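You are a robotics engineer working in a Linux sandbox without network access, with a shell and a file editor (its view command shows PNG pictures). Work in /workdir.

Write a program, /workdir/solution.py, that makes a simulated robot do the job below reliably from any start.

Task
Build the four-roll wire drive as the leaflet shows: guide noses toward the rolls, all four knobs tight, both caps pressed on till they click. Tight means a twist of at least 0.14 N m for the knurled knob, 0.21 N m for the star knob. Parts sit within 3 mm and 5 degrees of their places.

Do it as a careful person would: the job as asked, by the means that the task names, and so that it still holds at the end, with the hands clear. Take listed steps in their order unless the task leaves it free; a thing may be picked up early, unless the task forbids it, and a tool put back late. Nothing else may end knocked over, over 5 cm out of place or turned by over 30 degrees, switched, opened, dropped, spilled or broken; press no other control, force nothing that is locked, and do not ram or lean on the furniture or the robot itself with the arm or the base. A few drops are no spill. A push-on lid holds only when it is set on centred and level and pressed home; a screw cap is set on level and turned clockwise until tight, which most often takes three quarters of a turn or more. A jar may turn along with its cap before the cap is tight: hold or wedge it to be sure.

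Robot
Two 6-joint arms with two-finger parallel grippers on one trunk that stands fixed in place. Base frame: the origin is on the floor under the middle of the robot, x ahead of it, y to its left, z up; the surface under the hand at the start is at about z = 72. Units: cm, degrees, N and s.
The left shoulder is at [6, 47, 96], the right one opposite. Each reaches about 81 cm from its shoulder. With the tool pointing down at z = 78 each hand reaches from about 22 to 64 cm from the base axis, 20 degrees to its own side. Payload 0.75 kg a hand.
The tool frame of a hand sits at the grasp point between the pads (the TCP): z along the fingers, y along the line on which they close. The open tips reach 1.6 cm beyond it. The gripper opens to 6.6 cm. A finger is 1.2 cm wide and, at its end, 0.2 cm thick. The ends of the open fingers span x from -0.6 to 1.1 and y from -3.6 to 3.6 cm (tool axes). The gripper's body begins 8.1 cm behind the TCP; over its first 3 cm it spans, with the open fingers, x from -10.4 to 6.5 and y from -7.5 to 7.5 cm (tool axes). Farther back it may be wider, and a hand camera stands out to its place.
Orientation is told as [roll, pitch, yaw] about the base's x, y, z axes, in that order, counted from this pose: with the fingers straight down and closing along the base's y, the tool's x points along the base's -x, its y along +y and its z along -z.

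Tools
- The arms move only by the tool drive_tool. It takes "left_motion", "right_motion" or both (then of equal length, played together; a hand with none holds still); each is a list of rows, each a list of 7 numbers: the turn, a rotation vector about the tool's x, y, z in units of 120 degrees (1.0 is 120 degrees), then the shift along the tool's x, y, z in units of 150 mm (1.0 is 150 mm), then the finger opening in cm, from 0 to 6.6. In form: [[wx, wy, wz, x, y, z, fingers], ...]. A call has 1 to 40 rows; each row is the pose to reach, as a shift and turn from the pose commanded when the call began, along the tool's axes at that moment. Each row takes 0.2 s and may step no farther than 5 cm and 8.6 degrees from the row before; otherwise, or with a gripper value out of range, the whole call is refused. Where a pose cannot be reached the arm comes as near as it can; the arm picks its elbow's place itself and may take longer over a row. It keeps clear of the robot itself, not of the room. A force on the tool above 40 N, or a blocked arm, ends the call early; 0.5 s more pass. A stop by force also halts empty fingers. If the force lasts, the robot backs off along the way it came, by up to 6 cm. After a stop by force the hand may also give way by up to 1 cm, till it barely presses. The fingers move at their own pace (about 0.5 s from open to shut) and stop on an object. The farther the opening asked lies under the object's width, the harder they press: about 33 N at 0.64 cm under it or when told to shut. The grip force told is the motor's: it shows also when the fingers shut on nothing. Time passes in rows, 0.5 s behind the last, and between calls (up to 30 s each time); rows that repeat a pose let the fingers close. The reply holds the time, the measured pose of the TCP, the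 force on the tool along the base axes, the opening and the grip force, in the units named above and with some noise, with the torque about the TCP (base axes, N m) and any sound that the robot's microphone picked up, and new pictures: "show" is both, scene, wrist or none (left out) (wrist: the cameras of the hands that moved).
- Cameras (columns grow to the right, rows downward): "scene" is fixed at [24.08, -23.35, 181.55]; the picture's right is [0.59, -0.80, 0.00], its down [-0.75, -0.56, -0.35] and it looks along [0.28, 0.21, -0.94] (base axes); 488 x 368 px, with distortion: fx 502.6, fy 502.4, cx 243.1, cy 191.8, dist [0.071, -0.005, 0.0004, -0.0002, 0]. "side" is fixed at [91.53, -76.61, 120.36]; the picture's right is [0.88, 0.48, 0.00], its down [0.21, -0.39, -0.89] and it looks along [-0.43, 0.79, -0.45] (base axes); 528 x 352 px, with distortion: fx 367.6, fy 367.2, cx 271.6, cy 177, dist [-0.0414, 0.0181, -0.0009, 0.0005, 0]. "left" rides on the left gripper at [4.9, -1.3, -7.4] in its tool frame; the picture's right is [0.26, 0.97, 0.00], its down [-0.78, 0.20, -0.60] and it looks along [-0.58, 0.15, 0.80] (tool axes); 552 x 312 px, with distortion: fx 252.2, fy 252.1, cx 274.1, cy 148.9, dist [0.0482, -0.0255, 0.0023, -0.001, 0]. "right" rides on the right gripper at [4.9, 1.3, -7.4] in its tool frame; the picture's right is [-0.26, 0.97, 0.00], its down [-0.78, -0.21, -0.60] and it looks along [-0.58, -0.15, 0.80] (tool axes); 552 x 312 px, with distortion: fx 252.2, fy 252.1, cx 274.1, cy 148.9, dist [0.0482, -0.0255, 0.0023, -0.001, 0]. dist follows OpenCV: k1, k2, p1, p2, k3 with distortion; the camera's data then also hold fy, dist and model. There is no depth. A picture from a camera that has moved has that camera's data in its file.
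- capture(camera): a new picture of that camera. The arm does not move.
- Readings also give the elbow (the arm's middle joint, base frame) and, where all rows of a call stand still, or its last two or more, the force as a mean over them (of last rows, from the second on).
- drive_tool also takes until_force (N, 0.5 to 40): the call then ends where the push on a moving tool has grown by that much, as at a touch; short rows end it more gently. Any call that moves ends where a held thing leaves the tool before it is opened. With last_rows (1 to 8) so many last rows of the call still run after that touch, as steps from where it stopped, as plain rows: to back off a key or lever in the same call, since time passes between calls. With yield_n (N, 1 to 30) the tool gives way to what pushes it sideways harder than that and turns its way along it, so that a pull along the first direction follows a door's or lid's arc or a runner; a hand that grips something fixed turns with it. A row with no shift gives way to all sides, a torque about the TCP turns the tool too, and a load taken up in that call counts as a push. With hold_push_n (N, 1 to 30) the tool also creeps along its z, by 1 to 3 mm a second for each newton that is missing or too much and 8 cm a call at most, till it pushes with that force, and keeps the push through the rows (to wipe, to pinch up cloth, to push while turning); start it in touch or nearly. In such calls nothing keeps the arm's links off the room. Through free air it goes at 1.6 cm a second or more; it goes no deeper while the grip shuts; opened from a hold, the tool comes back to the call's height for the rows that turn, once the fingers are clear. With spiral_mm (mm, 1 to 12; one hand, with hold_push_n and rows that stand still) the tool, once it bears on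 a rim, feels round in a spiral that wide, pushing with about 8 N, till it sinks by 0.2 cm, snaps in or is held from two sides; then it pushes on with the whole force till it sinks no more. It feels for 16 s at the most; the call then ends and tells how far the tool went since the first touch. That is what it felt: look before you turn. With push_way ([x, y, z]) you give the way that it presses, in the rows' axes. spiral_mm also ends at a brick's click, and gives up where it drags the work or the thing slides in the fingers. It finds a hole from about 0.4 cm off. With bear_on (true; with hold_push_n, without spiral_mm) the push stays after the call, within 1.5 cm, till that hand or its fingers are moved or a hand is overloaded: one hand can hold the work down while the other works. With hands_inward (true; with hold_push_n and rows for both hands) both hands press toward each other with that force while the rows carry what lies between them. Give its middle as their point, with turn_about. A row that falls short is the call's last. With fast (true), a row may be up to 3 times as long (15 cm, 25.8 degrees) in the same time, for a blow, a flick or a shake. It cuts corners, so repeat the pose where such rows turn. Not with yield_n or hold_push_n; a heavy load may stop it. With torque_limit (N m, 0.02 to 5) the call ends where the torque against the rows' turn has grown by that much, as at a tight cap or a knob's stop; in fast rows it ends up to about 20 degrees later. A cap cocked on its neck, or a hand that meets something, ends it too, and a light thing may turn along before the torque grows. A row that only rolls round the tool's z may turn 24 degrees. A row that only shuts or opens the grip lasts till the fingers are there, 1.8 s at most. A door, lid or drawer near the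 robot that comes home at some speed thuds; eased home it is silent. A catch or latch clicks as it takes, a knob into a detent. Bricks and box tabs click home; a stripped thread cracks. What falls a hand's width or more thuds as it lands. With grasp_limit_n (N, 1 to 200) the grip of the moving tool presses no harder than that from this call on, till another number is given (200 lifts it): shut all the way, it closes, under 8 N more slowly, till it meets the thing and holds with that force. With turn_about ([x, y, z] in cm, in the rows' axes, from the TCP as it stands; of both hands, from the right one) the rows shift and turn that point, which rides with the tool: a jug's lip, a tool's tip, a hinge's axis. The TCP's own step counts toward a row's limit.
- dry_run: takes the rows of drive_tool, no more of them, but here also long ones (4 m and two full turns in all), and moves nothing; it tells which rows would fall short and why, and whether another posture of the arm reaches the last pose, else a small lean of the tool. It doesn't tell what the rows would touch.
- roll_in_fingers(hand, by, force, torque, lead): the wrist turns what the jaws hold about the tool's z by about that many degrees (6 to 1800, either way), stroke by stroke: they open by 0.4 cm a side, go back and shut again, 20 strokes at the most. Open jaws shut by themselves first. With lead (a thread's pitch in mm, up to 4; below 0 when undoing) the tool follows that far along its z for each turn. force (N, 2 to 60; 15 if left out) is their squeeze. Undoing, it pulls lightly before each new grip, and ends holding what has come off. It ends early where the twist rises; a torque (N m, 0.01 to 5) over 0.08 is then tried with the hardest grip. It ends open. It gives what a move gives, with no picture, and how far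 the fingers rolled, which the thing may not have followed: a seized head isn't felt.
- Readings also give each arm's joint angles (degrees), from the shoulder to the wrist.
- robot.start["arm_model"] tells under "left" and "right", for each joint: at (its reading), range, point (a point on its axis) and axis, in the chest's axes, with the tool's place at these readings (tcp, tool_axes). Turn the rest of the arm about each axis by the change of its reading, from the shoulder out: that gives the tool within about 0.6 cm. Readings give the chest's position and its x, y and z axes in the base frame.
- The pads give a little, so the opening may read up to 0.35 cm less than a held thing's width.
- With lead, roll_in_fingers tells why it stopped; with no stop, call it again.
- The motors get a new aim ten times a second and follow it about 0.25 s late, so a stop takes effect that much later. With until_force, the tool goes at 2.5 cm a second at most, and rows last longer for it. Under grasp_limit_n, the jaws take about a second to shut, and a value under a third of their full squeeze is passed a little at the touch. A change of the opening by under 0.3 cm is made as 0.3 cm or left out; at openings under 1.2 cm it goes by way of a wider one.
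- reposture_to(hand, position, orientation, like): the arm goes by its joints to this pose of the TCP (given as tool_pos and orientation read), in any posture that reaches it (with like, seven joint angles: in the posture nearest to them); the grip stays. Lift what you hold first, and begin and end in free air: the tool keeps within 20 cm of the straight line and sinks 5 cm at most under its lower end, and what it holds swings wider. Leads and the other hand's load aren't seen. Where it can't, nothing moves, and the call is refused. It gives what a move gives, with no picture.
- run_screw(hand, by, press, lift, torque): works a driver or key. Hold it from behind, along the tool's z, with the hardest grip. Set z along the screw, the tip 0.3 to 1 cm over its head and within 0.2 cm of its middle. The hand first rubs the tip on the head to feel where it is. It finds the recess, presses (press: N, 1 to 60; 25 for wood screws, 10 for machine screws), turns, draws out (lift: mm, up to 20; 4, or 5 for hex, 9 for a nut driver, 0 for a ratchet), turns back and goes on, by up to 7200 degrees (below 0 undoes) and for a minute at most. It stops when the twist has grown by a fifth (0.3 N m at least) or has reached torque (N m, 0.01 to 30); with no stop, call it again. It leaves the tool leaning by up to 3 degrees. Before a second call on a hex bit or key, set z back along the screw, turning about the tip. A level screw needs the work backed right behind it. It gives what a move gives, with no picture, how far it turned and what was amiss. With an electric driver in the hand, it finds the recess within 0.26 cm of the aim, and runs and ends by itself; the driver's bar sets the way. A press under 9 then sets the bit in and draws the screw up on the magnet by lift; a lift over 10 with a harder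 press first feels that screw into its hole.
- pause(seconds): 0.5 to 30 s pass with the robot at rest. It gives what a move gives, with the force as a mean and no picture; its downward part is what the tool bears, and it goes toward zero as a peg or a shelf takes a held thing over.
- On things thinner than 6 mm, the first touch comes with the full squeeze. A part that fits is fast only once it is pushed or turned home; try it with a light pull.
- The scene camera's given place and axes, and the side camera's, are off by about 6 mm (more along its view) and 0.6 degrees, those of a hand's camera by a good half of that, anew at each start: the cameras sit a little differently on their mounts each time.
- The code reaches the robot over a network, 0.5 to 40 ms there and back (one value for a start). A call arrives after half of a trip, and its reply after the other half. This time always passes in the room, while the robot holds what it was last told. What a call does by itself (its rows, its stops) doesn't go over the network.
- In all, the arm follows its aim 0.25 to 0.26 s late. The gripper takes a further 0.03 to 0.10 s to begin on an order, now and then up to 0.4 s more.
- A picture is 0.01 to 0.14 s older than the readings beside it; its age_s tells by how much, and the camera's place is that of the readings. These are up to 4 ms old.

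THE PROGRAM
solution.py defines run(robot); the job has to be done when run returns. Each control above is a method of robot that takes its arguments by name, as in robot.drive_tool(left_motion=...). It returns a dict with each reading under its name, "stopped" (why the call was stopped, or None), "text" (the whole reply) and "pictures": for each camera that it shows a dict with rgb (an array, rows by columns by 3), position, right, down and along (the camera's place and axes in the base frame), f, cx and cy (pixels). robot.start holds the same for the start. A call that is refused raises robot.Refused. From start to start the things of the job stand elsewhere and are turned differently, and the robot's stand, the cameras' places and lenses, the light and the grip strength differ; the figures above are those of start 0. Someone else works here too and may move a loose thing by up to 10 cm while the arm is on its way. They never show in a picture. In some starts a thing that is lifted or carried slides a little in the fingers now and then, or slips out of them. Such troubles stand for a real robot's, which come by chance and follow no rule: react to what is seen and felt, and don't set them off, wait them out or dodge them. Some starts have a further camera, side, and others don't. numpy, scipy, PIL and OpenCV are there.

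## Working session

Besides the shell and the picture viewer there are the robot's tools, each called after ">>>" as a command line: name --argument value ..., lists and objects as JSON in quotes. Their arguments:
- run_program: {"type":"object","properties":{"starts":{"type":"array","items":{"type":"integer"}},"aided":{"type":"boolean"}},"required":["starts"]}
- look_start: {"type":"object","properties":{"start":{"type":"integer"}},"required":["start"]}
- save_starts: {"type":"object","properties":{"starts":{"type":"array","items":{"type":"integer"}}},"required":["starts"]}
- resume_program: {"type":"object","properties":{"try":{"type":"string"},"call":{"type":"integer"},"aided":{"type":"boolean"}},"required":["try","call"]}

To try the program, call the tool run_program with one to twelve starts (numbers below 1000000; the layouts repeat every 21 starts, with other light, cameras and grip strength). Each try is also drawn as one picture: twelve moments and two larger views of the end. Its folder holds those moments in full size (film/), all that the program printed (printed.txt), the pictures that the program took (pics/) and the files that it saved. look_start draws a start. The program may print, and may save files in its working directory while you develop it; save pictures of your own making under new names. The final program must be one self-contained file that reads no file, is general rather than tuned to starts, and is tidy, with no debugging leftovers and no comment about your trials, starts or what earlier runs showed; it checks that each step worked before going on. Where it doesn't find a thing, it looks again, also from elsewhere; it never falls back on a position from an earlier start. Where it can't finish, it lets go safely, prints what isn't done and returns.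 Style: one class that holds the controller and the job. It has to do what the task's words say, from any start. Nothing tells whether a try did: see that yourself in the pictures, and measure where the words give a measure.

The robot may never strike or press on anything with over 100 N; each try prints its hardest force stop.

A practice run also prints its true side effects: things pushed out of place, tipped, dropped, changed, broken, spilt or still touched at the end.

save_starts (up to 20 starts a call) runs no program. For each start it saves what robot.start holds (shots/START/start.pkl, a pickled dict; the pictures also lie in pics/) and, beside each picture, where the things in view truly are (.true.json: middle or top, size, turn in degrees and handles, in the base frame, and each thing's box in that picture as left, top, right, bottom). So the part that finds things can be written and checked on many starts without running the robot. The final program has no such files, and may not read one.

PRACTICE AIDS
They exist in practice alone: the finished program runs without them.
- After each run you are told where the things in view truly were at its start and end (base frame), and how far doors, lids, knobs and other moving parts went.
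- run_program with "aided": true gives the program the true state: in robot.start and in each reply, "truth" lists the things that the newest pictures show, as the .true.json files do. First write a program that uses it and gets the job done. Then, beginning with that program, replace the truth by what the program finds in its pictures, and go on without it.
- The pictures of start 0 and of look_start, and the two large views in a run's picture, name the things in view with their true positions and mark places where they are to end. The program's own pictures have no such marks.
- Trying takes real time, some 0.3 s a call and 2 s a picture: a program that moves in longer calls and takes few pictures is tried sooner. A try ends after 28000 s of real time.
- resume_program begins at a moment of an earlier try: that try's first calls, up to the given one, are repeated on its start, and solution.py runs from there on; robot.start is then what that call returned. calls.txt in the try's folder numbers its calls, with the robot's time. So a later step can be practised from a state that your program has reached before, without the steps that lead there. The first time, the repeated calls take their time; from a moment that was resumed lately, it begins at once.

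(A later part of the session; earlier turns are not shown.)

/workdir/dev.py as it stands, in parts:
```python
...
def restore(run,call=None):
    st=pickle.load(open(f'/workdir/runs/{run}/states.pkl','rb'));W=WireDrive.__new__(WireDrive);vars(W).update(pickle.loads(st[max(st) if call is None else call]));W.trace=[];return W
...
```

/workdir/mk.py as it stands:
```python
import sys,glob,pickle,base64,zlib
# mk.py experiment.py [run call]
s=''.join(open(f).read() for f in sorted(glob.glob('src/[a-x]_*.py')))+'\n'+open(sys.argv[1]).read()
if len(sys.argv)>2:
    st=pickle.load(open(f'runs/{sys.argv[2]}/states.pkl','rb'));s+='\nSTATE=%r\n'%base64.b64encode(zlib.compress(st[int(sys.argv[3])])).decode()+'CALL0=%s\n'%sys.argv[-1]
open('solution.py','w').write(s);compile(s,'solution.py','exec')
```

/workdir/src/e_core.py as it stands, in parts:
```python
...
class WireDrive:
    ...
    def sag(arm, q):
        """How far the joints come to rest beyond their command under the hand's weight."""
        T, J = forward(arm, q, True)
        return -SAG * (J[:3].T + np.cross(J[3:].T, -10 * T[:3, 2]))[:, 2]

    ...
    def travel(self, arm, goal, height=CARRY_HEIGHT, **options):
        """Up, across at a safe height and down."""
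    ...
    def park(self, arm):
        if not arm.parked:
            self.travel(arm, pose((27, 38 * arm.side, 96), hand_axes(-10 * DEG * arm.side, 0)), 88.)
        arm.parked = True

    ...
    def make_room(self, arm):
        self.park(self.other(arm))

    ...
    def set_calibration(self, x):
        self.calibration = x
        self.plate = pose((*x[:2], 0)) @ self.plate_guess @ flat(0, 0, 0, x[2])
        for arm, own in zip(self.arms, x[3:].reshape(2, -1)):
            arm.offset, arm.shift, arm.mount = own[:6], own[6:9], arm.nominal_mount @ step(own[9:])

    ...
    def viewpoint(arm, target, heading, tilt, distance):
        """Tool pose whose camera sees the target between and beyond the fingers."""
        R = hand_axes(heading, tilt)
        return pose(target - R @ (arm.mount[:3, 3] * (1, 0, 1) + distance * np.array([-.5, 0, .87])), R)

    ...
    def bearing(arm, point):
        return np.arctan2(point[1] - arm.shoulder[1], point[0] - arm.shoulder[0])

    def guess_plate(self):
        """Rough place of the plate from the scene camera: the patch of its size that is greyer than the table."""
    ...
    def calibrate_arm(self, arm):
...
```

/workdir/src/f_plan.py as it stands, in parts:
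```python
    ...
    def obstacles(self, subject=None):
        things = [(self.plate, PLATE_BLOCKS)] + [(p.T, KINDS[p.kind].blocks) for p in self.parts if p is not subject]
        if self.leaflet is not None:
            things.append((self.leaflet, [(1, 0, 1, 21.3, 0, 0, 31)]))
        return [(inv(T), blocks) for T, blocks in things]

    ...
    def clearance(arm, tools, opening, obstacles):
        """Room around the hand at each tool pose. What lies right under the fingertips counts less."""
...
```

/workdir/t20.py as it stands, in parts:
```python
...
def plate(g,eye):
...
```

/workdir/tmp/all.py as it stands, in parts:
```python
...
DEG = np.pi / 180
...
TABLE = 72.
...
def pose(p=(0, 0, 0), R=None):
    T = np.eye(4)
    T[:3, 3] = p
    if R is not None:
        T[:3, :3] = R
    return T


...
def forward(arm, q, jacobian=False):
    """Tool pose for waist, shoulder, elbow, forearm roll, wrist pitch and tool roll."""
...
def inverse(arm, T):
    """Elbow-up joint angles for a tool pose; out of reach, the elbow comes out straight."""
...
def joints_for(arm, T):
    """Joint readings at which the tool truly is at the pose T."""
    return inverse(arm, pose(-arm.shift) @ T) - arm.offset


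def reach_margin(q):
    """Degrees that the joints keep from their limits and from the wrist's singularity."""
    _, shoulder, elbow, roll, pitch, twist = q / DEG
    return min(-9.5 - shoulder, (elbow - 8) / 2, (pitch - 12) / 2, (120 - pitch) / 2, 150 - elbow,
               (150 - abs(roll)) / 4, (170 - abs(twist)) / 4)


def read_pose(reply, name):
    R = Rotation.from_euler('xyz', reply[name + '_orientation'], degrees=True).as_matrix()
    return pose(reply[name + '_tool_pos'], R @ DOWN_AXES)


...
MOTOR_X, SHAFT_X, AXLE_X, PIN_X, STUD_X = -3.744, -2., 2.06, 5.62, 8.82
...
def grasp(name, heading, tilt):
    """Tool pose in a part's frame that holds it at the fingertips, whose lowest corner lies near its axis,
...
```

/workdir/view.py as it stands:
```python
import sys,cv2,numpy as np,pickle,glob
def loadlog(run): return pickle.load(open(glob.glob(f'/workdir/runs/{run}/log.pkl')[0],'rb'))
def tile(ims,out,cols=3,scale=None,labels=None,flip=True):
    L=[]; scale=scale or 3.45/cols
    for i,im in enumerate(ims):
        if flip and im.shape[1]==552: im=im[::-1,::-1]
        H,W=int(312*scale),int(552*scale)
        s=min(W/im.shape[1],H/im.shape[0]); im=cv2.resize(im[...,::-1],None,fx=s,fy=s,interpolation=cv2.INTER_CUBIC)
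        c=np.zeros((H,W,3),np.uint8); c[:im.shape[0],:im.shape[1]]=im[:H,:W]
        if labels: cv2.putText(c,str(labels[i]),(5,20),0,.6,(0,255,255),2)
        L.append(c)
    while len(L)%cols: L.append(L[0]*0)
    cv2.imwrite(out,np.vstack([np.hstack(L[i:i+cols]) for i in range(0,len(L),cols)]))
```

```bash
cd /workdir; cat runs/018_start4/printed.txt | cut -c1-260 | grep -v "plate\|hover \["
```

```text
   [9] fingers 0.9857142857142858 [ 0.06 -0.06  0.15 -0.11  0.12 -0.05]
True
   [16] fingers 0.9857142857142858 [-0.06 -0.02 -0.05  0.21 -0.08 -0.01]
True
[53.95 -4.39 77.42  0.00  0.00  0.08]
--- gear left merit 1.03 tilt 24.0
   [18] first 0.94 70 [ 0.01  0.07  0.24  0.25 -0.03  0.09]
   [19] second 0.78 104 [ 0.09 -0.11 -0.32  0.03 -0.02 -1.25]
   [22] hover miss [-0.04  0.10  0.01] down miss [ 0.07 -0.00  0.04]
   [23] width 4.14 33.1 [0.11 0.04 0.04]
   [26] hold 0.96 82 [-0.05  0.05  0.05  0.13 -0.50  2.11] [ 0.81 -0.01  1.82]
== mark 26 over gear t 89.7
   [30]   h 2.98 [ 0.03  0.04  3.00  0.01 -0.05  0.11] [-0.9, 0.8, 1.4]
   [31]   h 2.50 [ 0.10  0.04  2.50 -0.06 -0.12 -0.00] [-0.7, 0.6, 0.3]
   [32]   h 2.00 [ 0.17  0.00  2.24 -0.18 -0.41  0.13] [0.0, -0.8, 2.9]
   [33]   h 1.74 [ 0.28 -0.06  2.27 -0.45 -0.71  0.13] [-1.0, -0.2, 6.5]
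  [34] stopped: stopped in row 2 (left hand): it sank and bears again, or is held from two sides; the commanded pose is now the measured one []
  spiral [ 0.12 -0.11  0.01 -3.09 -3.71 -0.30] 11.599999999999994 ['the left tool went since the first touch: [-0.27, 0.1, -2.25]', 'stopped in row 2 (left hand): it sank and bears again, or is held from two sides; the commanded pose is now the measured one'] 
   [35]   h -0.30 [ 0.13 -0.11 -0.01 -2.89 -3.89 -0.27] [-1.7, 2.4, 8.9]
after (np.float64(0.65), array([-0.02, -0.22,  0.14,  0.17, -0.22, -0.02])) [([52.0, -0.9, 78.0], -100.0, 0), ([63.8, 14.0, 72.5], -90.0, 0)]
== mark 38 done gear t 115.1
--- drive left merit 1.03 tilt 24.0
   [40] first 0.87 96 [ 0.07 -0.07 -0.10  0.17 -0.21 -0.29]
   [41] second 0.87 192 [-0.02 -0.07  0.13 -0.00 -0.61  0.28]
   [44] hover miss [-0.01 -0.05 -0.02] down miss [ 0.04 -0.06  0.10]
   [45] width 3.88 32.6 [ 0.06 -0.02  0.09]
   [48] hold 0.86 161 [ 0.11  0.06 -0.13  0.08 -0.22 -0.18] [0.71 0.02 2.16]
== mark 48 over drive t 150.2
   [53]   h 2.05 [-0.02 -0.02  1.90  0.16  0.31 -0.02] [-2.2, 0.6, 0.4]
   [54]   h 1.40 [ 0.03  0.06  1.64  0.30  0.05 -0.12] [0.9, -1.3, 0.7]
   [55]   h 1.14 [ 0.00  0.10  1.24  0.35 -0.04 -0.03] [1.3, -1.3, 0.4]
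   [56]   h 0.74 [ 0.00  0.03  0.50  0.14 -0.04 -0.02] [-2.6, 2.0, 1.0]
   [57]   h -0.00 [ 0.00  0.03  0.10  0.09  0.05 -0.03] [-1.5, 0.8, 0.7]
after (np.float64(0.71), array([-0.09,  0.05, -0.06, -0.04,  0.50,  0.78])) [([52.0, -0.9, 79.1], -167.0, 0), ([42.8, 21.9, 72.6], -90.0, 0)]
== mark 60 done drive t 165.8
--- knurl left merit 1.05 tilt 24.0
   [62] first 0.82 64 [ 0.11 -0.05 -0.03  0.01 -0.16 -0.09]
   [63] second 0.83 128 [ 0.05  0.02 -0.12 -0.06 -0.03 -5.24]
   [65] hover miss [-0.04 -0.00 -0.12] down miss [-0.03  0.01  0.09]
   [66] width 2.39 32.5 [0.09 0.14 0.12]
   [69] hold 0.87 93 [-0.03  0.01  0.15 -0.34 -0.48  4.18] [0.84 0.01 1.92]
== mark 69 over knurl t 193.4
   [71]   h 0.71 [ 0.04  0.01  0.75 -0.02 -0.17 -0.31] [1.0, -1.5, 1.7]
== mark 71 on thread t 196.4
back [ 0.21 -0.00  0.64 -0.07 -0.38 17.02] [-0.07, 0.05, -0.3] [-2.6, 3.8, 1.0] 2.43 [([52.0, -0.9, 81.1], -128.0, 0)] []
first [  0.20  -0.12   0.64   0.09  -0.45 -18.00] [-0.13, -0.02, 0.05] [-5.6, 4.0, 0.9] 2.43 [([52.0, -0.9, 81.1], -164.0, 0)] []
pull [  0.19  -0.12   0.70   0.01  -0.33 -18.34] [-0.19, -0.04, -0.02] [3.0, -6.3, -11.5] 2.43 [([52.0, -0.9, 81.1], -164.0, 0)] []
down [  0.22  -0.11   0.67   0.01  -0.33 -18.34] [0.09, 0.29, 0.0] [-2.0, 1.1, 4.5] 2.43 [([52.0, -0.9, 81.1], -164.0, 0)] []
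strokes right 36.0 45.17694254035778 54.0
stroke 0 [ -0.24  -0.15   0.45  -0.50  -0.03 -54.03] [0.25, -0.05, 0.06] [-7.7, -8.0, 0.4] 2.43 [([52.0, -0.9, 81.0], 88.0, 0)] []
stroke 1 [ -0.21  -0.15   0.57  -0.48   0.13 -53.81] [0.16, -0.05, 0.09] [-7.0, -8.6, 1.8] 2.39 [([52.0, -0.9, 81.0], -24.0, 0)] []
stroke 2 [ -0.15  -0.11   0.52  -0.28   0.11 -53.80] [0.06, 0.11, 0.06] [-5.4, -7.4, 1.7] 2.39 [([52.0, -0.9, 81.0], -138.0, 0)] []
stroke 3 [ -0.18  -0.12   0.55  -0.40  -0.12 -54.09] [0.19, -0.15, 0.12] [-7.5, -7.8, 1.4] 2.43 [([52.0, -0.9, 80.9], 110.0, 0)] []
stroke 4 [ -0.24  -0.18   0.43  -0.60  -0.10 -54.09] [0.24, 0.03, 0.04] [-9.8, -9.5, 3.9] 2.39 [([52.0, -0.9, 80.9], 2.0, 0)] []
stroke 5 [ -0.16  -0.10   0.45  -0.49   0.06 -54.17] [0.15, -0.08, 0.1] [-6.2, -9.4, 0.9] 2.39 [([52.0, -0.9, 80.9], -111.0, 0)] []
stroke 6 [ -0.26  -0.18   0.34  -0.30   0.03 -53.95] [0.21, 0.05, 0.06] [-5.1, -7.4, 0.9] 2.43 [([52.0, -0.9, 80.8], 136.0, 0)] []
stroke 7 [ -0.27  -0.19   0.25  -0.83  -0.41 -54.03] [0.21, -0.09, 0.07] [-9.5, -9.5, 1.0] 2.43 [([52.0, -0.9, 80.8], 25.0, 0)] []
stroke 8 [ -0.14  -0.11   0.39  -0.38   0.13 -54.21] [0.3, 0.11, 0.05] [-7.5, -8.6, 2.0] 2.39 [([52.0, -0.9, 80.8], -85.0, 0)] []
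stroke 9 [ -0.21  -0.14   0.29  -0.29   0.04 -54.36] [0.2, 0.03, 0.05] [-4.2, -5.5, 0.7] 2.39 [([52.0, -0.9, 80.8], 159.0, 0)] []
stroke 10 [ -0.15  -0.10   0.21  -0.48   0.14 -54.10] [0.1, -0.01, 0.05] [-5.8, -7.1, 0.0] 2.43 [([52.0, -0.9, 80.7], 44.0, 0)] []
stroke 11 [ -0.29  -0.17   0.15  -0.70  -0.08 -54.29] [0.24, -0.02, 0.1] [-8.7, -8.4, 1.7] 2.43 [([52.0, -0.9, 80.7], -65.0, 0)] []
stroke 12 [ -0.24  -0.16   0.18  -0.51  -0.11 -54.18] [0.27, 0.04, 0.06] [-8.8, -9.8, 2.5] 2.39 [([52.0, -0.9, 80.7], -175.0, 0)] []
stroke 13 [ -0.13  -0.11   0.18  -0.49   0.06 -54.16] [0.16, -0.07, 0.07] [-7.2, -9.1, 2.5] 2.39 [([52.0, -0.9, 80.6], 70.0, 0)] []
stroke 14 [ -0.26  -0.19   0.10  -0.51  -0.11 -53.87] [0.07, 0.1, 0.07] [-9.3, -10.3, 4.1] 2.43 [([52.0, -0.9, 80.6], -43.0, 0)] []
stroke 15 [ -0.25  -0.16   0.08  -0.51  -0.11 -53.98] [0.18, 0.03, 0.08] [-8.2, -8.9, 2.6] 2.43 [([52.0, -0.9, 80.6], -153.0, 0)] []
stroke 16 [ -0.30  -0.21   0.03  -0.72  -0.16 -54.24] [0.13, 0.06, 0.05] [-8.8, -8.9, 2.4] 2.39 [([52.0, -0.9, 80.5], 96.0, 0)] []
stroke 17 [ -0.25  -0.15   0.03  -0.39   0.13 -53.99] [0.26, -0.01, 0.08] [-8.4, -8.6, 2.0] 2.39 [([52.0, -0.9, 80.5], -20.0, 0)] []
  [136] stopped: stopped in row 30 (right hand): the torque grew by the amount asked; the commanded pose is now the measured one []
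stroke 18 [ -0.18  -0.17  -0.08  -0.56  -0.55 -52.85] [0.32, -0.15, 0.22] [-2.0, -4.4, 0.7] 2.43 [([52.0, -0.9, 80.5], -132.0, 0)] ['stopped in row 30 (right hand): the torque grew by the amount asked; the commanded pose is now the measured one']
== mark 136 tight t 502.6
regrip [-0.01 -0.04  0.10 -0.09 -0.07 54.32] [-0.09, 0.1, -0.06] [-2.4, -1.1, 2.4] 2.39 [([52.0, -0.9, 80.5], -131.0, 0)] []
  step 1 [-0.04 -0.03  0.10  0.04 -0.11 53.05] [0.01, 0.04, 0.17] [6.1, 3.6, 0.7] 2.39 [([52.0, -0.9, 80.5], -132.0, 0)] []
  step 2 [-0.04 -0.02  0.10  0.05 -0.12 52.37] [-0.13, 0.16, 0.25] [6.8, 3.3, 0.6] 2.39 [([52.0, -0.9, 80.5], -132.0, 0)] []
  step 3 [-0.03 -0.03  0.10 -0.03 -0.12 51.58] [-0.03, 0.09, 0.3] [4.1, 1.1, 1.4] 2.39 [([52.0, -0.9, 80.5], -132.0, 0)] []
  step 4 [-0.03 -0.04  0.10 -0.02 -0.31 50.49] [-0.06, 0.12, 0.33] [6.7, 4.4, 0.4] 2.39 [([52.0, -0.9, 80.5], -132.0, 0)] []
  step 6 [-0.03 -0.03  0.10 -0.07 -0.41 48.36] [-0.06, 0.13, 0.37] [6.4, 2.8, 0.4] 2.39 [([52.0, -0.9, 80.5], -132.0, 0)] []
  step 8 [-0.05 -0.03  0.07 -0.20 -0.34 46.54] [-0.01, 0.09, 0.48] [7.7, 5.1, 0.4] 2.39 [([52.0, -0.9, 80.5], -132.0, 0)] []
  step 10 [-0.07  0.01  0.06 -0.20 -0.78 44.69] [-0.06, 0.14, 0.53] [7.0, 4.5, 0.3] 2.39 [([52.0, -0.9, 80.5], -132.0, 0)] []
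  step 13 [-0.09  0.03  0.06  0.12 -0.61 41.60] [-0.1, 0.16, 0.5] [7.3, 4.1, 0.0] 2.39 [([52.0, -0.9, 80.5], -132.0, 0)] []
  step 16 [-0.06  0.02  0.08 -0.05 -0.45 38.35] [-0.02, 0.15, 0.43] [6.5, 4.3, -1.3] 2.43 [([52.0, -0.9, 80.5], -132.0, 0)] []
  step 20 [-0.05  0.00  0.07  0.12 -0.34 34.22] [-0.08, 0.08, 0.29] [6.8, 4.2, -0.1] 2.43 [([52.0, -0.9, 80.5], -132.0, 0)] []
  step 25 [-0.07  0.02  0.08  0.02 -0.26 29.24] [0.05, 0.13, 0.23] [5.0, 3.8, -0.5] 2.43 [([52.0, -0.9, 80.5], -132.0, 0)] []
  step 30 [-0.08  0.07  0.08  0.14 -0.26 23.81] [0.0, 0.21, 0.15] [5.9, 5.4, -0.9] 2.39 [([52.0, -0.9, 80.5], -132.0, 0)] []
== mark 153 done knurl t 525.0
--- arm right merit 0.85 tilt 42.0
   [154] first 0.9 78 [ 0.06 -0.11 -0.05  0.26  0.02  0.14]
   [155] second 0.89 174 [-0.02 -0.02  0.06  0.28  0.64  0.27]
   [159] hover miss [-0.13 -0.01 -0.05] down miss [-0.06  0.02  0.03]
   [160] width 0.87 33.0 [0.00 0.09 0.06]
   [163] hold 0.77 148 [ 0.08  0.38 -0.05  1.30  0.09 -0.91] [1.53 0.00 2.58]
== mark 163 over arm t 550.8
   [168]   h 1.92 [ 0.04  0.11  2.25  0.23 -0.16  0.05] [0.9, 0.7, 0.7]
   [169]   h 1.75 [ 0.04  0.19  1.97  0.42 -0.21  0.06] [-3.3, -1.7, 2.9]
   [170]   h 1.47 [ 0.04  0.33  1.83  0.64 -0.50  0.17] [-1.5, -1.1, 3.9]
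  [171] stopped: stopped in row 2 (right hand): it sank and bears again, or is held from two sides; the commanded pose is now the measured one []
  spiral [-0.07  0.46  1.33  0.85 -0.48  0.35] 2.199999999999932 ['the right tool went since the first touch: [-0.08, 0.08, -0.5]', 'stopped in row 2 (right hand): it sank and bears again, or is held from two sides; the commanded pose is now the measured one']
   [172]   h 0.83 [ 0.04  0.51  1.35  0.96 -0.82  0.29] [-6.2, -4.2, 6.0]
  [173] stopped: stopped in row 2 (right hand): it sank and bears again, or is held from two sides; the commanded pose is now the measured one []
  spiral [-0.00 -0.01  0.01  2.11 -0.24  3.13] 7.899999999999977 ['the right tool went since the first touch: [0.03, -0.56, -1.38]', 'stopped in row 2 (right hand): it sank and bears again, or is held from two sides; the commanded pose is now the measured one'
   [174]   h -0.30 [ 0.00  0.02  0.01  2.33 -0.16  3.17] [-4.9, -3.5, 4.4]
after (np.float64(0.87), array([-0.05, -0.10,  0.02,  0.04,  0.01,  1.02])) [([43.6, -17.2, 73.5], -93.0, 0), ([59.5, -0.9, 79.0], -89.0, 0)]
== mark 177 done arm t 576.9
--- star right merit 0.64 tilt 48.0
   [179] first 0.93 107 [ 0.03  0.04  0.01 -0.22  0.11  0.07]
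   [180] second 0.88 214 [-0.02 -0.01  0.04  0.07  0.14  0.31]
   [183] hover miss [-0.04  0.03 -0.02] down miss [-0.09  0.04 -0.11]
   [184] width 3.12 33.5 [-0.02  0.12 -0.08]
   [187] hold 0.85 186 [ 0.10  0.13 -0.00  0.81 -0.31 -0.05] [ 1.35 -0.03  2.07]
== mark 187 over star t 607.8
   [189]   h 0.95 [-0.06  0.01  1.05 -0.10 -0.22 -0.06] [0.5, 0.6, 1.2]
   [190]   h 0.55 [ 0.00  0.02  0.79  0.10 -0.30 -0.07] [-0.4, -1.6, 5.7]
== mark 190 on thread t 611.8
back [-0.01  0.14  0.80  0.46 -0.15 17.44] [-0.11, -0.11, -0.35] [-6.6, -3.5, 2.1] 3.08 [([62.8, -0.9, 80.2], -105.0, 0)] []
first [  0.05   0.08   0.79   0.43  -0.14 -17.93] [0.08, -0.03, 0.07] [-4.3, -4.4, 1.8] 3.08 [([62.8, -0.9, 80.2], -140.0, 0)] []
pull [ -0.00   0.05   0.82   0.16  -0.01 -18.01] [0.2, -0.24, 0.03] [9.0, 4.0, -12.5] 3.08 [([62.8, -0.9, 80.2], -140.0, 0)] []
down [  0.05   0.08   0.79   0.51  -0.36 -18.36] [-0.05, 0.22, 0.02] [1.6, 1.4, 2.5] 3.08 [([62.8, -0.9, 80.2], -141.0, 0)] []
strokes right 48.0 39.167421668564174 10.0
stroke 0 [ -0.13  -0.05   0.50  -0.17   0.25 -10.03] [0.14, 0.09, 0.1] [-5.3, -5.0, 1.7] 3.08 [([62.8, -0.9, 80.2], -162.0, 0)] []
stroke 1 [-0.03  0.05  0.56 -0.18  0.24 -9.85] [0.03, -0.13, 0.08] [-7.0, -7.2, 1.7] 3.12 [([62.8, -0.9, 80.2], 178.0, 0)] []
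stroke 2 [-0.11 -0.03  0.51 -0.40  0.43 -9.86] [0.21, 0.05, 0.06] [-8.1, -8.5, 1.5] 3.08 [([62.8, -0.9, 80.2], 159.0, 0)] []
stroke 3 [-0.05  0.04  0.59  0.02  0.16 -9.86] [-0.08, 0.03, 0.09] [-5.9, -6.2, 0.4] 3.08 [([62.8, -0.9, 80.2], 138.0, 0)] []
stroke 4 [-0.09 -0.01  0.62 -0.25  0.30 -9.85] [0.16, 0.06, 0.06] [-4.9, -6.0, 1.8] 3.12 [([62.8, -0.9, 80.2], 118.0, 0)] []
stroke 5 [-0.05  0.05  0.64 -0.01  0.28 -9.80] [0.19, 0.01, 0.06] [-1.2, -1.7, -0.4] 3.08 [([62.8, -0.9, 80.2], 99.0, 0)] []
stroke 6 [ 0.01  0.07  0.64  0.12 -0.02 -9.63] [0.0, -0.12, 0.08] [-2.2, -2.7, -0.2] 3.08 [([62.8, -0.9, 80.2], 78.0, 0)] []
stroke 7 [-0.11  0.01  0.52 -0.40  0.43 -9.96] [0.24, 0.03, 0.05] [-9.3, -9.6, 3.0] 3.12 [([62.8, -0.9, 80.2], 58.0, 0)] []
stroke 8 [ -0.06   0.03   0.57  -0.25   0.30 -10.05] [0.15, 0.06, 0.06] [-6.8, -6.0, 1.7] 3.08 [([62.8, -0.9, 80.2], 38.0, 0)] []
stroke 9 [-0.01  0.08  0.58 -0.03  0.11 -9.74] [-0.01, -0.13, 0.06] [-3.3, -3.5, 0.5] 3.04 [([62.8, -0.9, 80.2], 18.0, 0)] []
stroke 10 [ 0.07  0.14  0.65  0.24 -0.04 -9.66] [0.21, -0.15, 0.07] [0.9, -0.6, 0.5] 3.12 [([62.8, -0.9, 80.2], -3.0, 0)] []
stroke 11 [-0.09 -0.01  0.58 -0.05  0.23 -9.96] [0.13, 0.18, 0.06] [-7.6, -7.2, 3.2] 3.08 [([62.8, -0.9, 80.1], -23.0, 0)] []
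stroke 12 [-0.02  0.05  0.58  0.10  0.10 -9.76] [0.02, -0.1, 0.1] [-1.2, -2.2, -0.4] 3.08 [([62.8, -0.9, 80.1], -42.0, 0)] []
stroke 13 [-0.03  0.05  0.50 -0.11  0.01 -9.88] [-0.1, 0.03, 0.05] [-6.3, -5.4, 0.9] 3.12 [([62.8, -0.9, 80.1], -63.0, 0)] []
stroke 14 [ -0.03   0.03   0.53   0.03   0.17 -10.05] [0.07, 0.12, 0.05] [-6.6, -6.7, 2.9] 3.08 [([62.8, -0.9, 80.1], -82.0, 0)] []
stroke 15 [-0.05  0.01  0.51 -0.29  0.25 -9.92] [0.02, -0.06, 0.09] [-6.2, -5.2, 1.0] 3.04 [([62.8, -0.9, 80.1], -103.0, 0)] []
stroke 16 [-0.06  0.02  0.52 -0.17  0.24 -9.94] [0.05, 0.11, 0.07] [-8.5, -7.8, 2.5] 3.12 [([62.8, -0.9, 80.1], -124.0, 0)] []
stroke 17 [ -0.05   0.05   0.50   0.03   0.17 -10.05] [0.07, 0.15, 0.06] [-6.0, -6.8, 1.3] 3.08 [([62.8, -0.9, 80.1], -143.0, 0)] []
stroke 18 [-0.04  0.02  0.51 -0.18  0.24 -9.75] [-0.01, -0.05, 0.11] [-8.5, -7.8, 1.7] 3.04 [([62.8, -0.9, 80.1], -164.0, 0)] []
stroke 19 [-0.01  0.10  0.56  0.05  0.05 -9.83] [0.01, -0.13, 0.09] [-1.7, -3.0, 0.4] 3.12 [([62.8, -0.9, 80.1], 176.0, 0)] []
stroke 20 [ -0.09   0.01   0.51  -0.09   0.18 -10.03] [0.01, 0.11, 0.06] [-7.2, -7.7, 2.4] 3.12 [([62.8, -0.9, 80.1], 156.0, 0)] []
stroke 21 [ -0.01   0.07   0.47   0.10   0.10 -10.05] [0.06, 0.16, 0.06] [-1.2, -2.6, 0.6] 3.04 [([62.8, -0.9, 80.1], 135.0, 0)] []
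stroke 22 [-0.01  0.06  0.46 -0.10  0.17 -9.94] [0.01, -0.14, 0.09] [-6.5, -7.4, 2.0] 3.12 [([62.8, -0.9, 80.1], 115.0, 0)] []
stroke 23 [ -0.05   0.04   0.49  -0.32   0.37 -10.15] [0.18, -0.02, 0.03] [-7.4, -6.8, 2.5] 3.12 [([62.8, -0.9, 80.1], 95.0, 0)] []
stroke 24 [ -0.02   0.06   0.53   0.08   0.22 -10.28] [0.09, 0.21, 0.04] [-7.6, -6.0, 2.2] 3.04 [([62.8, -0.9, 80.1], 74.0, 0)] []
stroke 25 [ 0.02  0.13  0.55  0.07  0.21 -9.90] [0.22, -0.06, 0.06] [-2.1, -3.6, -1.1] 3.12 [([62.8, -0.9, 80.1], 54.0, 0)] []
stroke 26 [ 0.01  0.10  0.51  0.22  0.09 -9.88] [0.18, -0.09, 0.05] [-2.5, -2.8, -0.8] 3.12 [([62.8, -0.9, 80.0], 33.0, 0)] []
stroke 27 [ 0.00  0.12  0.47 -0.17  0.23 -9.95] [0.0, -0.05, 0.06] [-6.1, -5.9, 1.3] 3.04 [([62.8, -0.9, 80.0], 14.0, 0)] []
stroke 28 [ -0.05   0.03   0.39  -0.25   0.30 -10.04] [0.26, -0.03, 0.08] [-5.4, -6.6, 0.8] 3.12 [([62.8, -0.9, 80.0], -8.0, 0)] []
stroke 29 [ -0.02   0.07   0.43  -0.32   0.37 -10.16] [0.24, -0.04, 0.03] [-6.6, -6.4, 1.8] 3.12 [([62.8, -0.9, 80.0], -28.0, 0)] []
stroke 30 [ -0.03   0.06   0.45  -0.32   0.36 -10.06] [0.22, -0.08, 0.05] [-6.4, -6.0, 0.7] 3.04 [([62.8, -0.9, 80.0], -48.0, 0)] []
stroke 31 [-0.01  0.05  0.48 -0.06  0.22 -9.77] [0.26, -0.02, 0.05] [-2.8, -4.1, 0.2] 3.08 [([62.8, -0.9, 80.0], -70.0, 0)] []
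stroke 32 [-0.04  0.06  0.40  0.02  0.17 -9.95] [0.09, 0.2, 0.07] [-3.9, -5.4, 0.6] 3.12 [([62.8, -0.9, 80.0], -90.0, 0)] []
stroke 33 [ -0.05   0.05   0.40  -0.04   0.40 -10.02] [0.16, 0.09, 0.06] [-6.8, -7.0, 1.3] 3.08 [([62.8, -0.9, 80.0], -110.0, 0)] []
stroke 34 [  0.01   0.10   0.57  -0.02   0.11 -10.04] [0.13, 0.02, 0.04] [-1.8, -3.1, 0.1] 3.08 [([62.8, -0.9, 80.0], -130.0, 0)] []
stroke 35 [ -0.03   0.07   0.55  -0.21   0.19 -10.12] [0.26, -0.05, 0.03] [-7.3, -7.0, 2.3] 3.12 [([62.8, -0.9, 80.0], -150.0, 0)] []
stroke 36 [-0.11 -0.02  0.34 -0.57  0.39 -9.91] [0.01, -0.02, 0.07] [-9.0, -8.1, 3.1] 3.08 [([62.8, -0.9, 80.0], -169.0, 0)] []
stroke 37 [  0.03   0.12   0.40  -0.09   0.17 -10.14] [0.13, 0.16, 0.05] [-8.2, -7.6, 3.3] 3.08 [([62.8, -0.9, 80.0], 169.0, 0)] []
stroke 38 [ 0.01  0.10  0.42  0.10  0.10 -9.96] [0.22, -0.13, 0.04] [-2.1, -1.7, -1.0] 3.12 [([62.8, -0.9, 80.0], 149.0, 0)] []
stroke 39 [-0.03  0.09  0.50  0.02  0.16 -9.76] [0.19, -0.03, 0.05] [-2.0, -3.8, 0.6] 3.08 [([62.8, -0.9, 80.0], 130.0, 0)] []
stroke 40 [ 0.03  0.10  0.42 -0.04 -0.06 -9.68] [-0.15, 0.07, 0.08] [-4.9, -5.4, -0.2] 3.08 [([62.8, -0.9, 79.9], 108.0, 0)] []
stroke 41 [ 0.01  0.13  0.41  0.02  0.16 -9.77] [-0.01, -0.07, 0.08] [-2.8, -3.2, 0.4] 3.12 [([62.8, -0.9, 79.9], 88.0, 0)] []
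stroke 42 [ -0.01   0.10   0.42  -0.24   0.30 -10.15] [0.18, -0.01, 0.1] [-7.2, -6.5, 2.7] 3.08 [([62.8, -0.9, 79.9], 69.0, 0)] []
stroke 43 [  0.02   0.14   0.38  -0.05   0.23 -10.07] [0.01, 0.01, 0.03] [-0.5, -1.1, 0.8] 3.08 [([62.8, -0.9, 79.9], 48.0, 0)] []
stroke 44 [-0.03  0.06  0.42 -0.10  0.17 -9.64] [-0.1, 0.02, 0.07] [-8.1, -8.4, 2.9] 3.12 [([62.8, -0.9, 79.9], 28.0, 0)] []
stroke 45 [  0.00   0.08   0.39  -0.05   0.23 -10.06] [0.19, 0.0, 0.06] [-2.4, -3.8, 1.0] 3.08 [([62.8, -0.9, 79.9], 9.0, 0)] []
stroke 46 [ 0.06  0.17  0.51  0.02  0.16 -9.97] [0.15, -0.08, 0.08] [-4.3, -4.0, 0.5] 3.08 [([62.8, -0.9, 79.9], -11.0, 0)] []
stroke 47 [  0.08   0.16   0.48   0.37  -0.04 -10.07] [0.12, 0.06, 0.08] [0.3, -1.6, -0.8] 3.12 [([62.8, -0.9, 79.9], -31.0, 0)] []
stroke 48 [  0.02   0.09   0.42  -0.02   0.11 -10.03] [0.19, -0.05, 0.08] [-2.1, -2.8, -0.1] 3.08 [([62.8, -0.9, 79.9], -51.0, 0)] []
stroke 49 [-0.01  0.07  0.31 -0.16 -0.05 -9.75] [-0.09, 0.05, 0.06] [-4.4, -4.6, 1.7] 3.08 [([62.8, -0.9, 79.9], -71.0, 0)] []
stroke 50 [ -0.01   0.07   0.36  -0.05   0.23 -10.16] [0.16, 0.19, 0.04] [-8.1, -7.1, 3.2] 3.12 [([62.8, -0.9, 79.9], -92.0, 0)] []
stroke 51 [ -0.04   0.05   0.41   0.03   0.17 -10.05] [0.14, 0.16, 0.06] [-6.6, -6.7, 2.4] 3.08 [([62.8, -0.9, 79.9], -111.0, 0)] []
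stroke 52 [ 0.03  0.11  0.26  0.10  0.10 -9.95] [-0.01, -0.1, 0.08] [-0.6, -2.0, 0.6] 3.08 [([62.8, -0.9, 79.9], -132.0, 0)] []
stroke 53 [ 0.00  0.08  0.39 -0.02  0.11 -9.93] [0.2, -0.14, 0.06] [-4.2, -4.4, 0.1] 3.12 [([62.8, -0.9, 79.9], -152.0, 0)] []
stroke 54 [  0.06   0.18   0.44   0.10   0.10 -10.06] [0.15, -0.02, 0.11] [-4.9, -5.2, 1.8] 3.08 [([62.8, -0.9, 79.8], -171.0, 0)] []
stroke 55 [-0.01  0.11  0.39 -0.30  0.24 -9.83] [0.11, -0.15, 0.1] [-7.4, -7.3, 1.2] 3.08 [([62.8, -0.9, 79.8], 168.0, 0)] []
stroke 56 [  0.07   0.16   0.37   0.13  -0.02 -10.03] [0.12, -0.05, 0.09] [-1.6, -2.0, -0.5] 3.12 [([62.8, -0.9, 79.8], 148.0, 0)] []
stroke 57 [  0.02   0.08   0.32   0.03   0.17 -10.15] [0.14, -0.02, 0.07] [-2.6, -2.4, 0.3] 3.08 [([62.8, -0.9, 79.8], 129.0, 0)] []
stroke 58 [-0.04  0.07  0.27 -0.46  0.20 -9.78] [0.01, -0.01, 0.07] [-9.4, -9.4, 3.6] 3.08 [([62.8, -0.9, 79.8], 107.0, 0)] []
stroke 59 [ 0.03  0.11  0.27  0.05  0.04 -9.63] [0.21, -0.11, 0.06] [-0.8, -2.7, -0.5] 3.12 [([62.8, -0.9, 79.8], 87.0, 0)] []
stroke 60 [  0.01   0.09   0.39  -0.05   0.23 -10.16] [0.15, 0.17, 0.07] [-6.9, -7.2, 2.9] 3.08 [([62.8, -0.9, 79.8], 67.0, 0)] []
stroke 61 [-0.06  0.06  0.22 -0.25  0.30 -9.94] [0.06, -0.01, 0.08] [-7.2, -6.6, 3.0] 3.04 [([62.8, -0.9, 79.8], 47.0, 0)] []
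stroke 62 [ 0.05  0.12  0.27  0.08 -0.07 -9.70] [0.06, -0.13, 0.08] [-1.4, -0.9, 1.1] 3.12 [([62.8, -0.9, 79.8], 26.0, 0)] []
stroke 63 [ -0.01   0.05   0.29  -0.17   0.24 -10.14] [0.08, 0.14, 0.05] [-7.3, -7.7, 2.2] 3.08 [([62.8, -0.9, 79.8], 6.0, 0)] []
stroke 64 [ 0.04  0.12  0.27 -0.15  0.12 -9.72] [0.11, -0.26, 0.08] [-3.1, -4.1, -0.5] 3.04 [([62.8, -0.9, 79.8], -14.0, 0)] []
stroke 65 [-0.03  0.06  0.26  0.10  0.10 -9.85] [-0.04, 0.04, 0.05] [-7.8, -6.4, 3.1] 3.12 [([62.8, -0.9, 79.8], -34.0, 0)] []
stroke 66 [ -0.05   0.03   0.23  -0.49   0.32 -10.00] [0.22, 0.05, 0.05] [-10.5, -9.9, 3.9] 3.12 [([62.8, -0.9, 79.8], -54.0, 0)] []
stroke 67 [ 0.03  0.12  0.25 -0.03  0.11 -9.74] [-0.07, 0.1, 0.03] [-5.5, -5.9, 0.6] 3.04 [([62.8, -0.9, 79.8], -74.0, 0)] []
stroke 68 [ 0.01  0.06  0.23 -0.34  0.19 -9.80] [0.07, -0.14, 0.08] [-6.7, -5.5, 1.3] 3.12 [([62.8, -0.9, 79.8], -94.0, 0)] []
stroke 69 [  0.00   0.13   0.22   0.06   0.05 -10.12] [0.12, 0.14, 0.06] [-5.4, -6.3, 1.2] 3.12 [([62.8, -0.9, 79.7], -114.0, 0)] []
== mark 409 tight t 1053.9
regrip [ 0.04  0.29  0.49 -0.14  0.01  9.98] [0.01, 0.1, 0.02] [4.8, 4.9, 0.3] 3.04 [([62.8, -0.9, 79.7], -115.0, 0)] []
  step 1 [ 0.05  0.28  0.49 -0.07 -0.12  9.04] [-0.08, 0.19, 0.08] [7.7, 4.2, -0.2] 3.04 [([62.8, -0.9, 79.7], -116.0, 0)] []
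  step 2 [ 0.06  0.28  0.49  0.08 -0.30  8.20] [-0.08, 0.14, 0.05] [8.3, 4.5, 0.3] 3.04 [([62.8, -0.9, 79.7], -117.0, 0)] []
  step 3 [ 0.06  0.28  0.49 -0.14 -0.17  7.15] [0.14, -0.12, -0.02] [5.4, 3.9, -0.1] 3.04 [([62.8, -0.9, 79.7], -118.0, 0)] []
  step 4 [ 0.06  0.29  0.51  0.34 -0.45  5.98] [0.1, -0.12, 0.03] [11.3, 8.6, 0.1] 3.04 [([62.8, -0.9, 79.7], -119.0, 0)] []
  step 6 [ 0.08  0.28  0.50  0.12 -0.35  3.99] [0.11, -0.13, 0.02] [10.4, 8.0, 0.0] 3.04 [([62.8, -0.9, 79.7], -121.0, 0)] []
  step 8 [ 0.08  0.27  0.49  0.07 -0.22  1.85] [0.19, -0.11, 0.05] [6.2, 4.4, 0.6] 3.04 [([62.8, -0.9, 79.7], -123.0, 0)] []
  step 10 [ 0.11  0.26  0.48  0.23 -0.27  0.02] [0.03, 0.06, 0.07] [6.0, 5.3, 0.3] 3.04 [([62.8, -0.9, 79.7], -125.0, 0)] []
  step 13 [ 0.10  0.24  0.50  0.15 -0.15 -2.96] [0.19, -0.17, 0.07] [8.2, 5.2, -2.8] 3.04 [([62.8, -0.9, 79.7], -128.0, 0)] []
  step 16 [ 0.07  0.22  0.53  0.46 -0.02 -5.85] [0.18, -0.17, 0.05] [12.7, 9.5, -6.6] 3.04 [([62.8, -0.9, 79.7], -131.0, 0)] []
  step 20 [  0.12   0.23   0.50   0.65  -0.18 -10.18] [0.13, 0.12, 0.07] [-1.5, -0.8, -0.7] 3.04 [([62.8, -0.9, 79.7], -135.0, 0)] []
  step 25 [  0.15   0.22   0.49   0.37   0.04 -14.89] [0.1, 0.04, 0.05] [-1.7, -2.9, 0.7] 3.04 [([62.8, -0.9, 79.7], -140.0, 0)] []
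  step 30 [  0.17   0.21   0.49   0.64  -0.03 -19.86] [0.05, -0.23, 0.03] [-2.5, -3.1, 0.1] 3.04 [([62.8, -0.9, 79.7], -145.0, 0)] []
== mark 426 done star t 1072.1
--- press right merit 0.90 tilt 29.999999999999996
   [427] first 0.99 76 [ 0.24  0.13 -0.03  0.11  0.02 -0.51]
   [428] second 0.91 152 [-0.01  0.04  0.09  0.18 -0.07  1.19]
   [432] hover miss [-0.11  0.00 -0.11] down miss [-0.11  0.04 -0.05]
   [433] width 3.88 33.3 [-0.07  0.07 -0.07]
   [436] hold 0.89 125 [ 0.00 -0.05 -0.05  0.24 -0.24  0.57] [ 0.71 -0.03  1.89]
== mark 436 over press t 1103.6
   [441]   h 1.97 [ 0.06  0.07  1.80  0.14 -0.08  0.07] [-1.2, -2.0, -0.6]
   [442]   h 1.30 [ 0.10  0.03  1.29  0.05 -0.11  0.09] [0.3, -0.4, 1.3]
   [443]   h 0.79 [ 0.18 -0.08  1.30 -0.31 -0.30  0.05] [-2.2, -2.4, 3.3]
  [444] stopped: stopped in row 2 (right hand): it sank and bears again, or is held from two sides; the commanded pose is now the measured one []
  spiral [ 0.10 -0.24  0.06 -1.86 -1.44  0.12] 6.7000000000000455 ['the right tool went since the first touch: [0.11, -0.12, -1.26]', 'stopped in row 2 (right hand): it sank and bears again, or is held from two sides; the commanded pose is now the measured one
   [445]   h -0.30 [ 0.15 -0.27  0.04 -2.06 -1.48  0.23] [-5.6, -4.5, 7.5]
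after (np.float64(0.77), array([ 0.12, -0.05,  0.02,  0.14,  0.12,  0.18])) [([44.4, -28.5, 72.6], -97.0, 0), ([56.1, -0.8, 79.1], 13.0, 0)]
== mark 448 done press t 1124.6
--- cap right merit 1.00 tilt 29.999999999999996
   [450] first 0.86 42 [ 0.34  0.17  0.01  0.08  0.03 -3.32]
   [451] second 0.84 84 [-0.01 -0.01  0.01 -0.07  0.04  1.03]
   [454] hover miss [-0.07  0.02 -0.21] down miss [-0.05  0.05  0.28]
   [455] width 1.67 33.5 [-0.00  0.08  0.23]
   [459] hold 0.92 53 [ 0.01 -0.06 -0.11 -0.81 -0.48 -0.00] [ 0.91 -0.04  2.23]
== mark 459 over cap t 1161.0
   [464]   h 0.57 [ 0.05 -0.08  0.69 -0.02  0.20  0.18] [-0.1, 0.5, 0.9]
   [465]   h 0.20 [ 0.08 -0.10  0.22 -0.02  0.20  0.20] [0.9, 0.0, 2.5]
push 6 [ 0.12 -0.16  0.20 -0.22  0.18  0.20] [-0.17, 0.12, 0.04] [-0.7, -2.4, 8.3] 1.67 [([56.1, -0.7, 80.6], 28.0, 0)] []
push 12 [ 0.13 -0.19  0.20 -0.31  0.08  0.25] [-0.2, 0.13, 0.04] [-3.8, -4.1, 8.3] 1.67 [([56.1, -0.7, 80.6], 28.0, 1)] []
push 18 [ 0.16 -0.30  0.04 -0.81  0.02  0.18] [-0.24, 0.22, 0.03] [-5.9, -6.1, 14.8] 1.67 [([56.1, -0.7, 80.5], 28.0, 5)] ['heard: snap']
push 26 [ 0.21 -0.45 -0.06 -1.30 -0.12  0.24] [-0.19, 0.2, 0.01] [-9.7, -9.8, 17.8] 1.67 [([56.1, -0.6, 80.5], 28.0, 5)] []
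after (np.float64(0.95), array([ 0.16, -0.00,  0.08, -0.00,  0.05, -0.24])) [([56.0, -0.8, 80.5], 29.0, 0)]
== mark 474 done cap t 1177.9
== mark 474 end t 1177.9
```

```bash
cd /workdir
cat > t42.py <<'E'
from dev import *
X=[];Y=[]
for run in ('018_start4','016_start2'):
    L=loadlog(run);W=restore(run)
    for i,l in enumerate(L[:-1]):
        if l[0]!='drive_tool' or l[2]['stopped'] or 'hold_push_n' in l[1]: continue
        n='left' if 'left_motion' in l[1] else 'right';a=getattr(W,n);k=int(n=='right')
        q=inverse(a,read_pose(l[2],n));c=L[i+1][3]['cmd'][k]
        J=forward(a,q,True)[1];tau=J[:3].T@l[2][n+'_force']/100+J[3:].T@l[2][n+'_torque']
        X.append((q-c-W.sag(a,q))/DEG);Y.append(tau)
X=np.array(X);Y=np.array(Y)
for j in range(6):
    p=np.polyfit(X[:,j],Y[:,j],1);r=np.corrcoef(X[:,j],Y[:,j])[0,1];print(j,p,'Nm/deg, tls',Y[:,j].std()/X[:,j].std(),r,X[:,j].std())
W=restore('018_start4',190);p=W.right.part;seat=W.plate@pose((STUD_X,3.6,1));ob=W.obstacles(p)
for a in W.arms:
  for tilt in (42,48,54,60,66):
    hs=W.bearing(a,seat[:3,3])+np.arange(-48,49,8)*DEG
    tools=[pose(seat[:3,3])@grasp('star',h,tilt*DEG)[0] for h in hs]
    print(a.name,tilt,'room',W.clearance(a,tools,4.,ob));print('     reach',np.array([reach_margin(joints_for(a,T)) for T in tools]).round(0));print('     pitch',np.array([joints_for(a,T)[4]/DEG for T in tools]).round(0),'elbow',np.array([joints_for(a,T)[2]/DEG for T in tools]).round(0)[[0,3,6]])
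E
python t42.py | cut -c1-170
```

```text
0 [1.32 0.12] Nm/deg, tls 2.139703319519832 0.618920238093176 0.2918682531665446
1 [ 0.33 -0.06] Nm/deg, tls 1.61421277688579 0.20287710166164444 0.5822699032479974
2 [0.32 0.49] Nm/deg, tls 1.5570699903174103 0.20848317283791665 0.6091824337599463
3 [-0.01  0.02] Nm/deg, tls 0.2339830565134004 -0.05136141498620665 0.5300071626025583
4 [0.43 0.50] Nm/deg, tls 1.7842210501629543 0.24268651176635794 0.4077839336298927
5 [0.03 0.00] Nm/deg, tls 0.08496043504212275 0.3524775009867434 0.679890256391989
left 42 room [1.03 1.12 1.20 1.20 1.20 1.24 1.26 1.32 0.56 0.50 0.50 0.50 0.55]
     reach [-10.00 -10.00 -10.00 -10.00 -10.00  -5.00  -4.00  -5.00 -10.00 -10.00 -10.00 -10.00 -10.00]
     pitch [68.00 63.00 58.00 54.00 50.00 44.00 41.00 44.00 50.00 54.00 58.00 63.00 68.00] elbow [-0.00 -0.00 12.00]
left 48 room [ 1.04  1.12  1.20  1.20  1.21  1.03  1.13  1.23 -0.10 -0.54 -0.54 -0.54 -0.19]
     reach [-11.00 -11.00 -11.00  -6.00   0.00   2.00   3.00   2.00  -0.00  -6.00 -11.00 -11.00 -11.00]
     pitch [65.00 59.00 53.00 43.00 33.00 28.00 25.00 28.00 34.00 44.00 53.00 59.00 66.00] elbow [-0.00 11.00 29.00]
left 54 room [ 1.04  1.08  1.17  1.20  1.02  0.57  0.63  0.66 -0.19 -0.68 -0.68 -0.68 -0.36]
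     reach [-13.00 -13.00  -9.00  -0.00   3.00   2.00   1.00   2.00   3.00  -0.00 -10.00 -13.00 -13.00]
     pitch [63.00 56.00 46.00 33.00 24.00 16.00 13.00 16.00 24.00 34.00 47.00 56.00 63.00] elbow [-0.00 25.00 38.00]
left 60 room [ 1.04  1.04  1.09  1.15  0.78  0.14  0.15  0.27 -0.80 -0.82 -0.82 -0.82 -0.82]
     reach [-14.00 -14.00  -4.00   2.00   3.00  -1.00  -5.00  -1.00   3.00   1.00  -5.00 -14.00 -14.00]
     pitch [61.00 54.00 40.00 29.00 19.00  9.00  2.00  9.00 19.00 29.00 40.00 54.00 62.00] elbow [-0.00 33.00 44.00]
left 66 room [ 1.00  1.00  0.99  0.32 -0.09 -0.59 -0.59 -0.59 -0.77 -0.77 -0.77 -0.77 -0.77]
     reach [-16.00 -16.00  -3.00   2.00   4.00  -0.00  -7.00  -0.00   4.00   2.00  -4.00 -16.00 -16.00]
     pitch [60.00 52.00 38.00 28.00 19.00 11.00  7.00 11.00 19.00 28.00 39.00 52.00 61.00] elbow [-0.00 37.00 48.00]
right 42 room [0.61 0.50 0.50 0.50 0.52 1.33 1.27 1.24 1.21 1.20 1.20 1.14 1.04]
     reach [-10.00 -10.00 -10.00 -10.00  -3.00   0.00   1.00   0.00  -3.00 -10.00 -10.00 -10.00 -10.00]
     pitch [69.00 64.00 59.00 55.00 45.00 40.00 38.00 40.00 45.00 55.00 59.00 64.00 69.00] elbow [ 0.00  0.00 21.00]
right 48 room [-0.03 -0.54 -0.54 -0.54 -0.29  1.11  1.17  1.02  1.21  1.20  1.20  1.13  1.05]
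     reach [-11.00 -11.00 -11.00  -1.00   3.00   5.00   6.00   5.00   3.00  -1.00 -11.00 -11.00 -11.00]
     pitch [67.00 61.00 55.00 41.00 32.00 26.00 24.00 26.00 32.00 41.00 55.00 61.00 67.00] elbow [ 0.00 20.00 34.00]
right 54 room [-0.19 -0.68 -0.68 -0.68 -0.29  0.47  0.67  0.55  0.93  1.20  1.18  1.09  1.05]
     reach [-13.00 -13.00  -4.00   2.00   6.00   2.00   0.00   2.00   6.00   2.00  -4.00 -13.00 -13.00]
     pitch [65.00 57.00 44.00 33.00 23.00 16.00 12.00 16.00 24.00 33.00 44.00 57.00 65.00] elbow [ 0.00 31.00 42.00]
right 60 room [-0.76 -0.82 -0.82 -0.82 -0.82  0.13  0.09  0.09  0.76  0.96  0.96  0.96  0.96]
     reach [-14.00 -14.00  -1.00   4.00   4.00  -1.00  -5.00  -1.00   4.00   4.00  -1.00 -14.00 -14.00]
     pitch [63.00 55.00 40.00 29.00 20.00 10.00  1.00 10.00 20.00 29.00 40.00 55.00 63.00] elbow [ 0.00 37.00 48.00]
right 66 room [-0.77 -0.77 -0.77 -0.77 -0.77 -0.59 -0.59 -0.23 -0.09 -0.09 -0.09 -0.09 -0.09]
     reach [-16.00 -11.00  -1.00   3.00   5.00   1.00  -8.00   1.00   5.00   3.00  -1.00 -11.00 -16.00]
     pitch [62.00 51.00 39.00 30.00 21.00 14.00 11.00 14.00 21.00 30.00 39.00 51.00 62.00] elbow [ 0.00 41.00 52.00]
```

```bash
cd /workdir && cat > exp3.py <<'E'
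def experiment(R,W):
    for a in W.arms: W.park(a)
    W.plate_guess=W.guess_plate();W.set_calibration(W.calibration)
    for a in W.arms:
        W.make_room(a);W.stage='cal';print(W.calibrate_arm(a));W.stage='survey'
        for x,y,h,t,d in ((63,16,-20,0,32),(42,12,-10,-14,30),(44,32,0,-14,30),(63,36,-5,0,32)):
            T=W.viewpoint(a,np.array([x,y*a.side,TABLE]),h*a.side*DEG,t*DEG,d)
            print(reach_margin(joints_for(a,T)),T[:3,3]);W.travel(a,T,0.,rest=2,show='wrist')
E
python mk.py exp3.py
```

```text
(no output)
```

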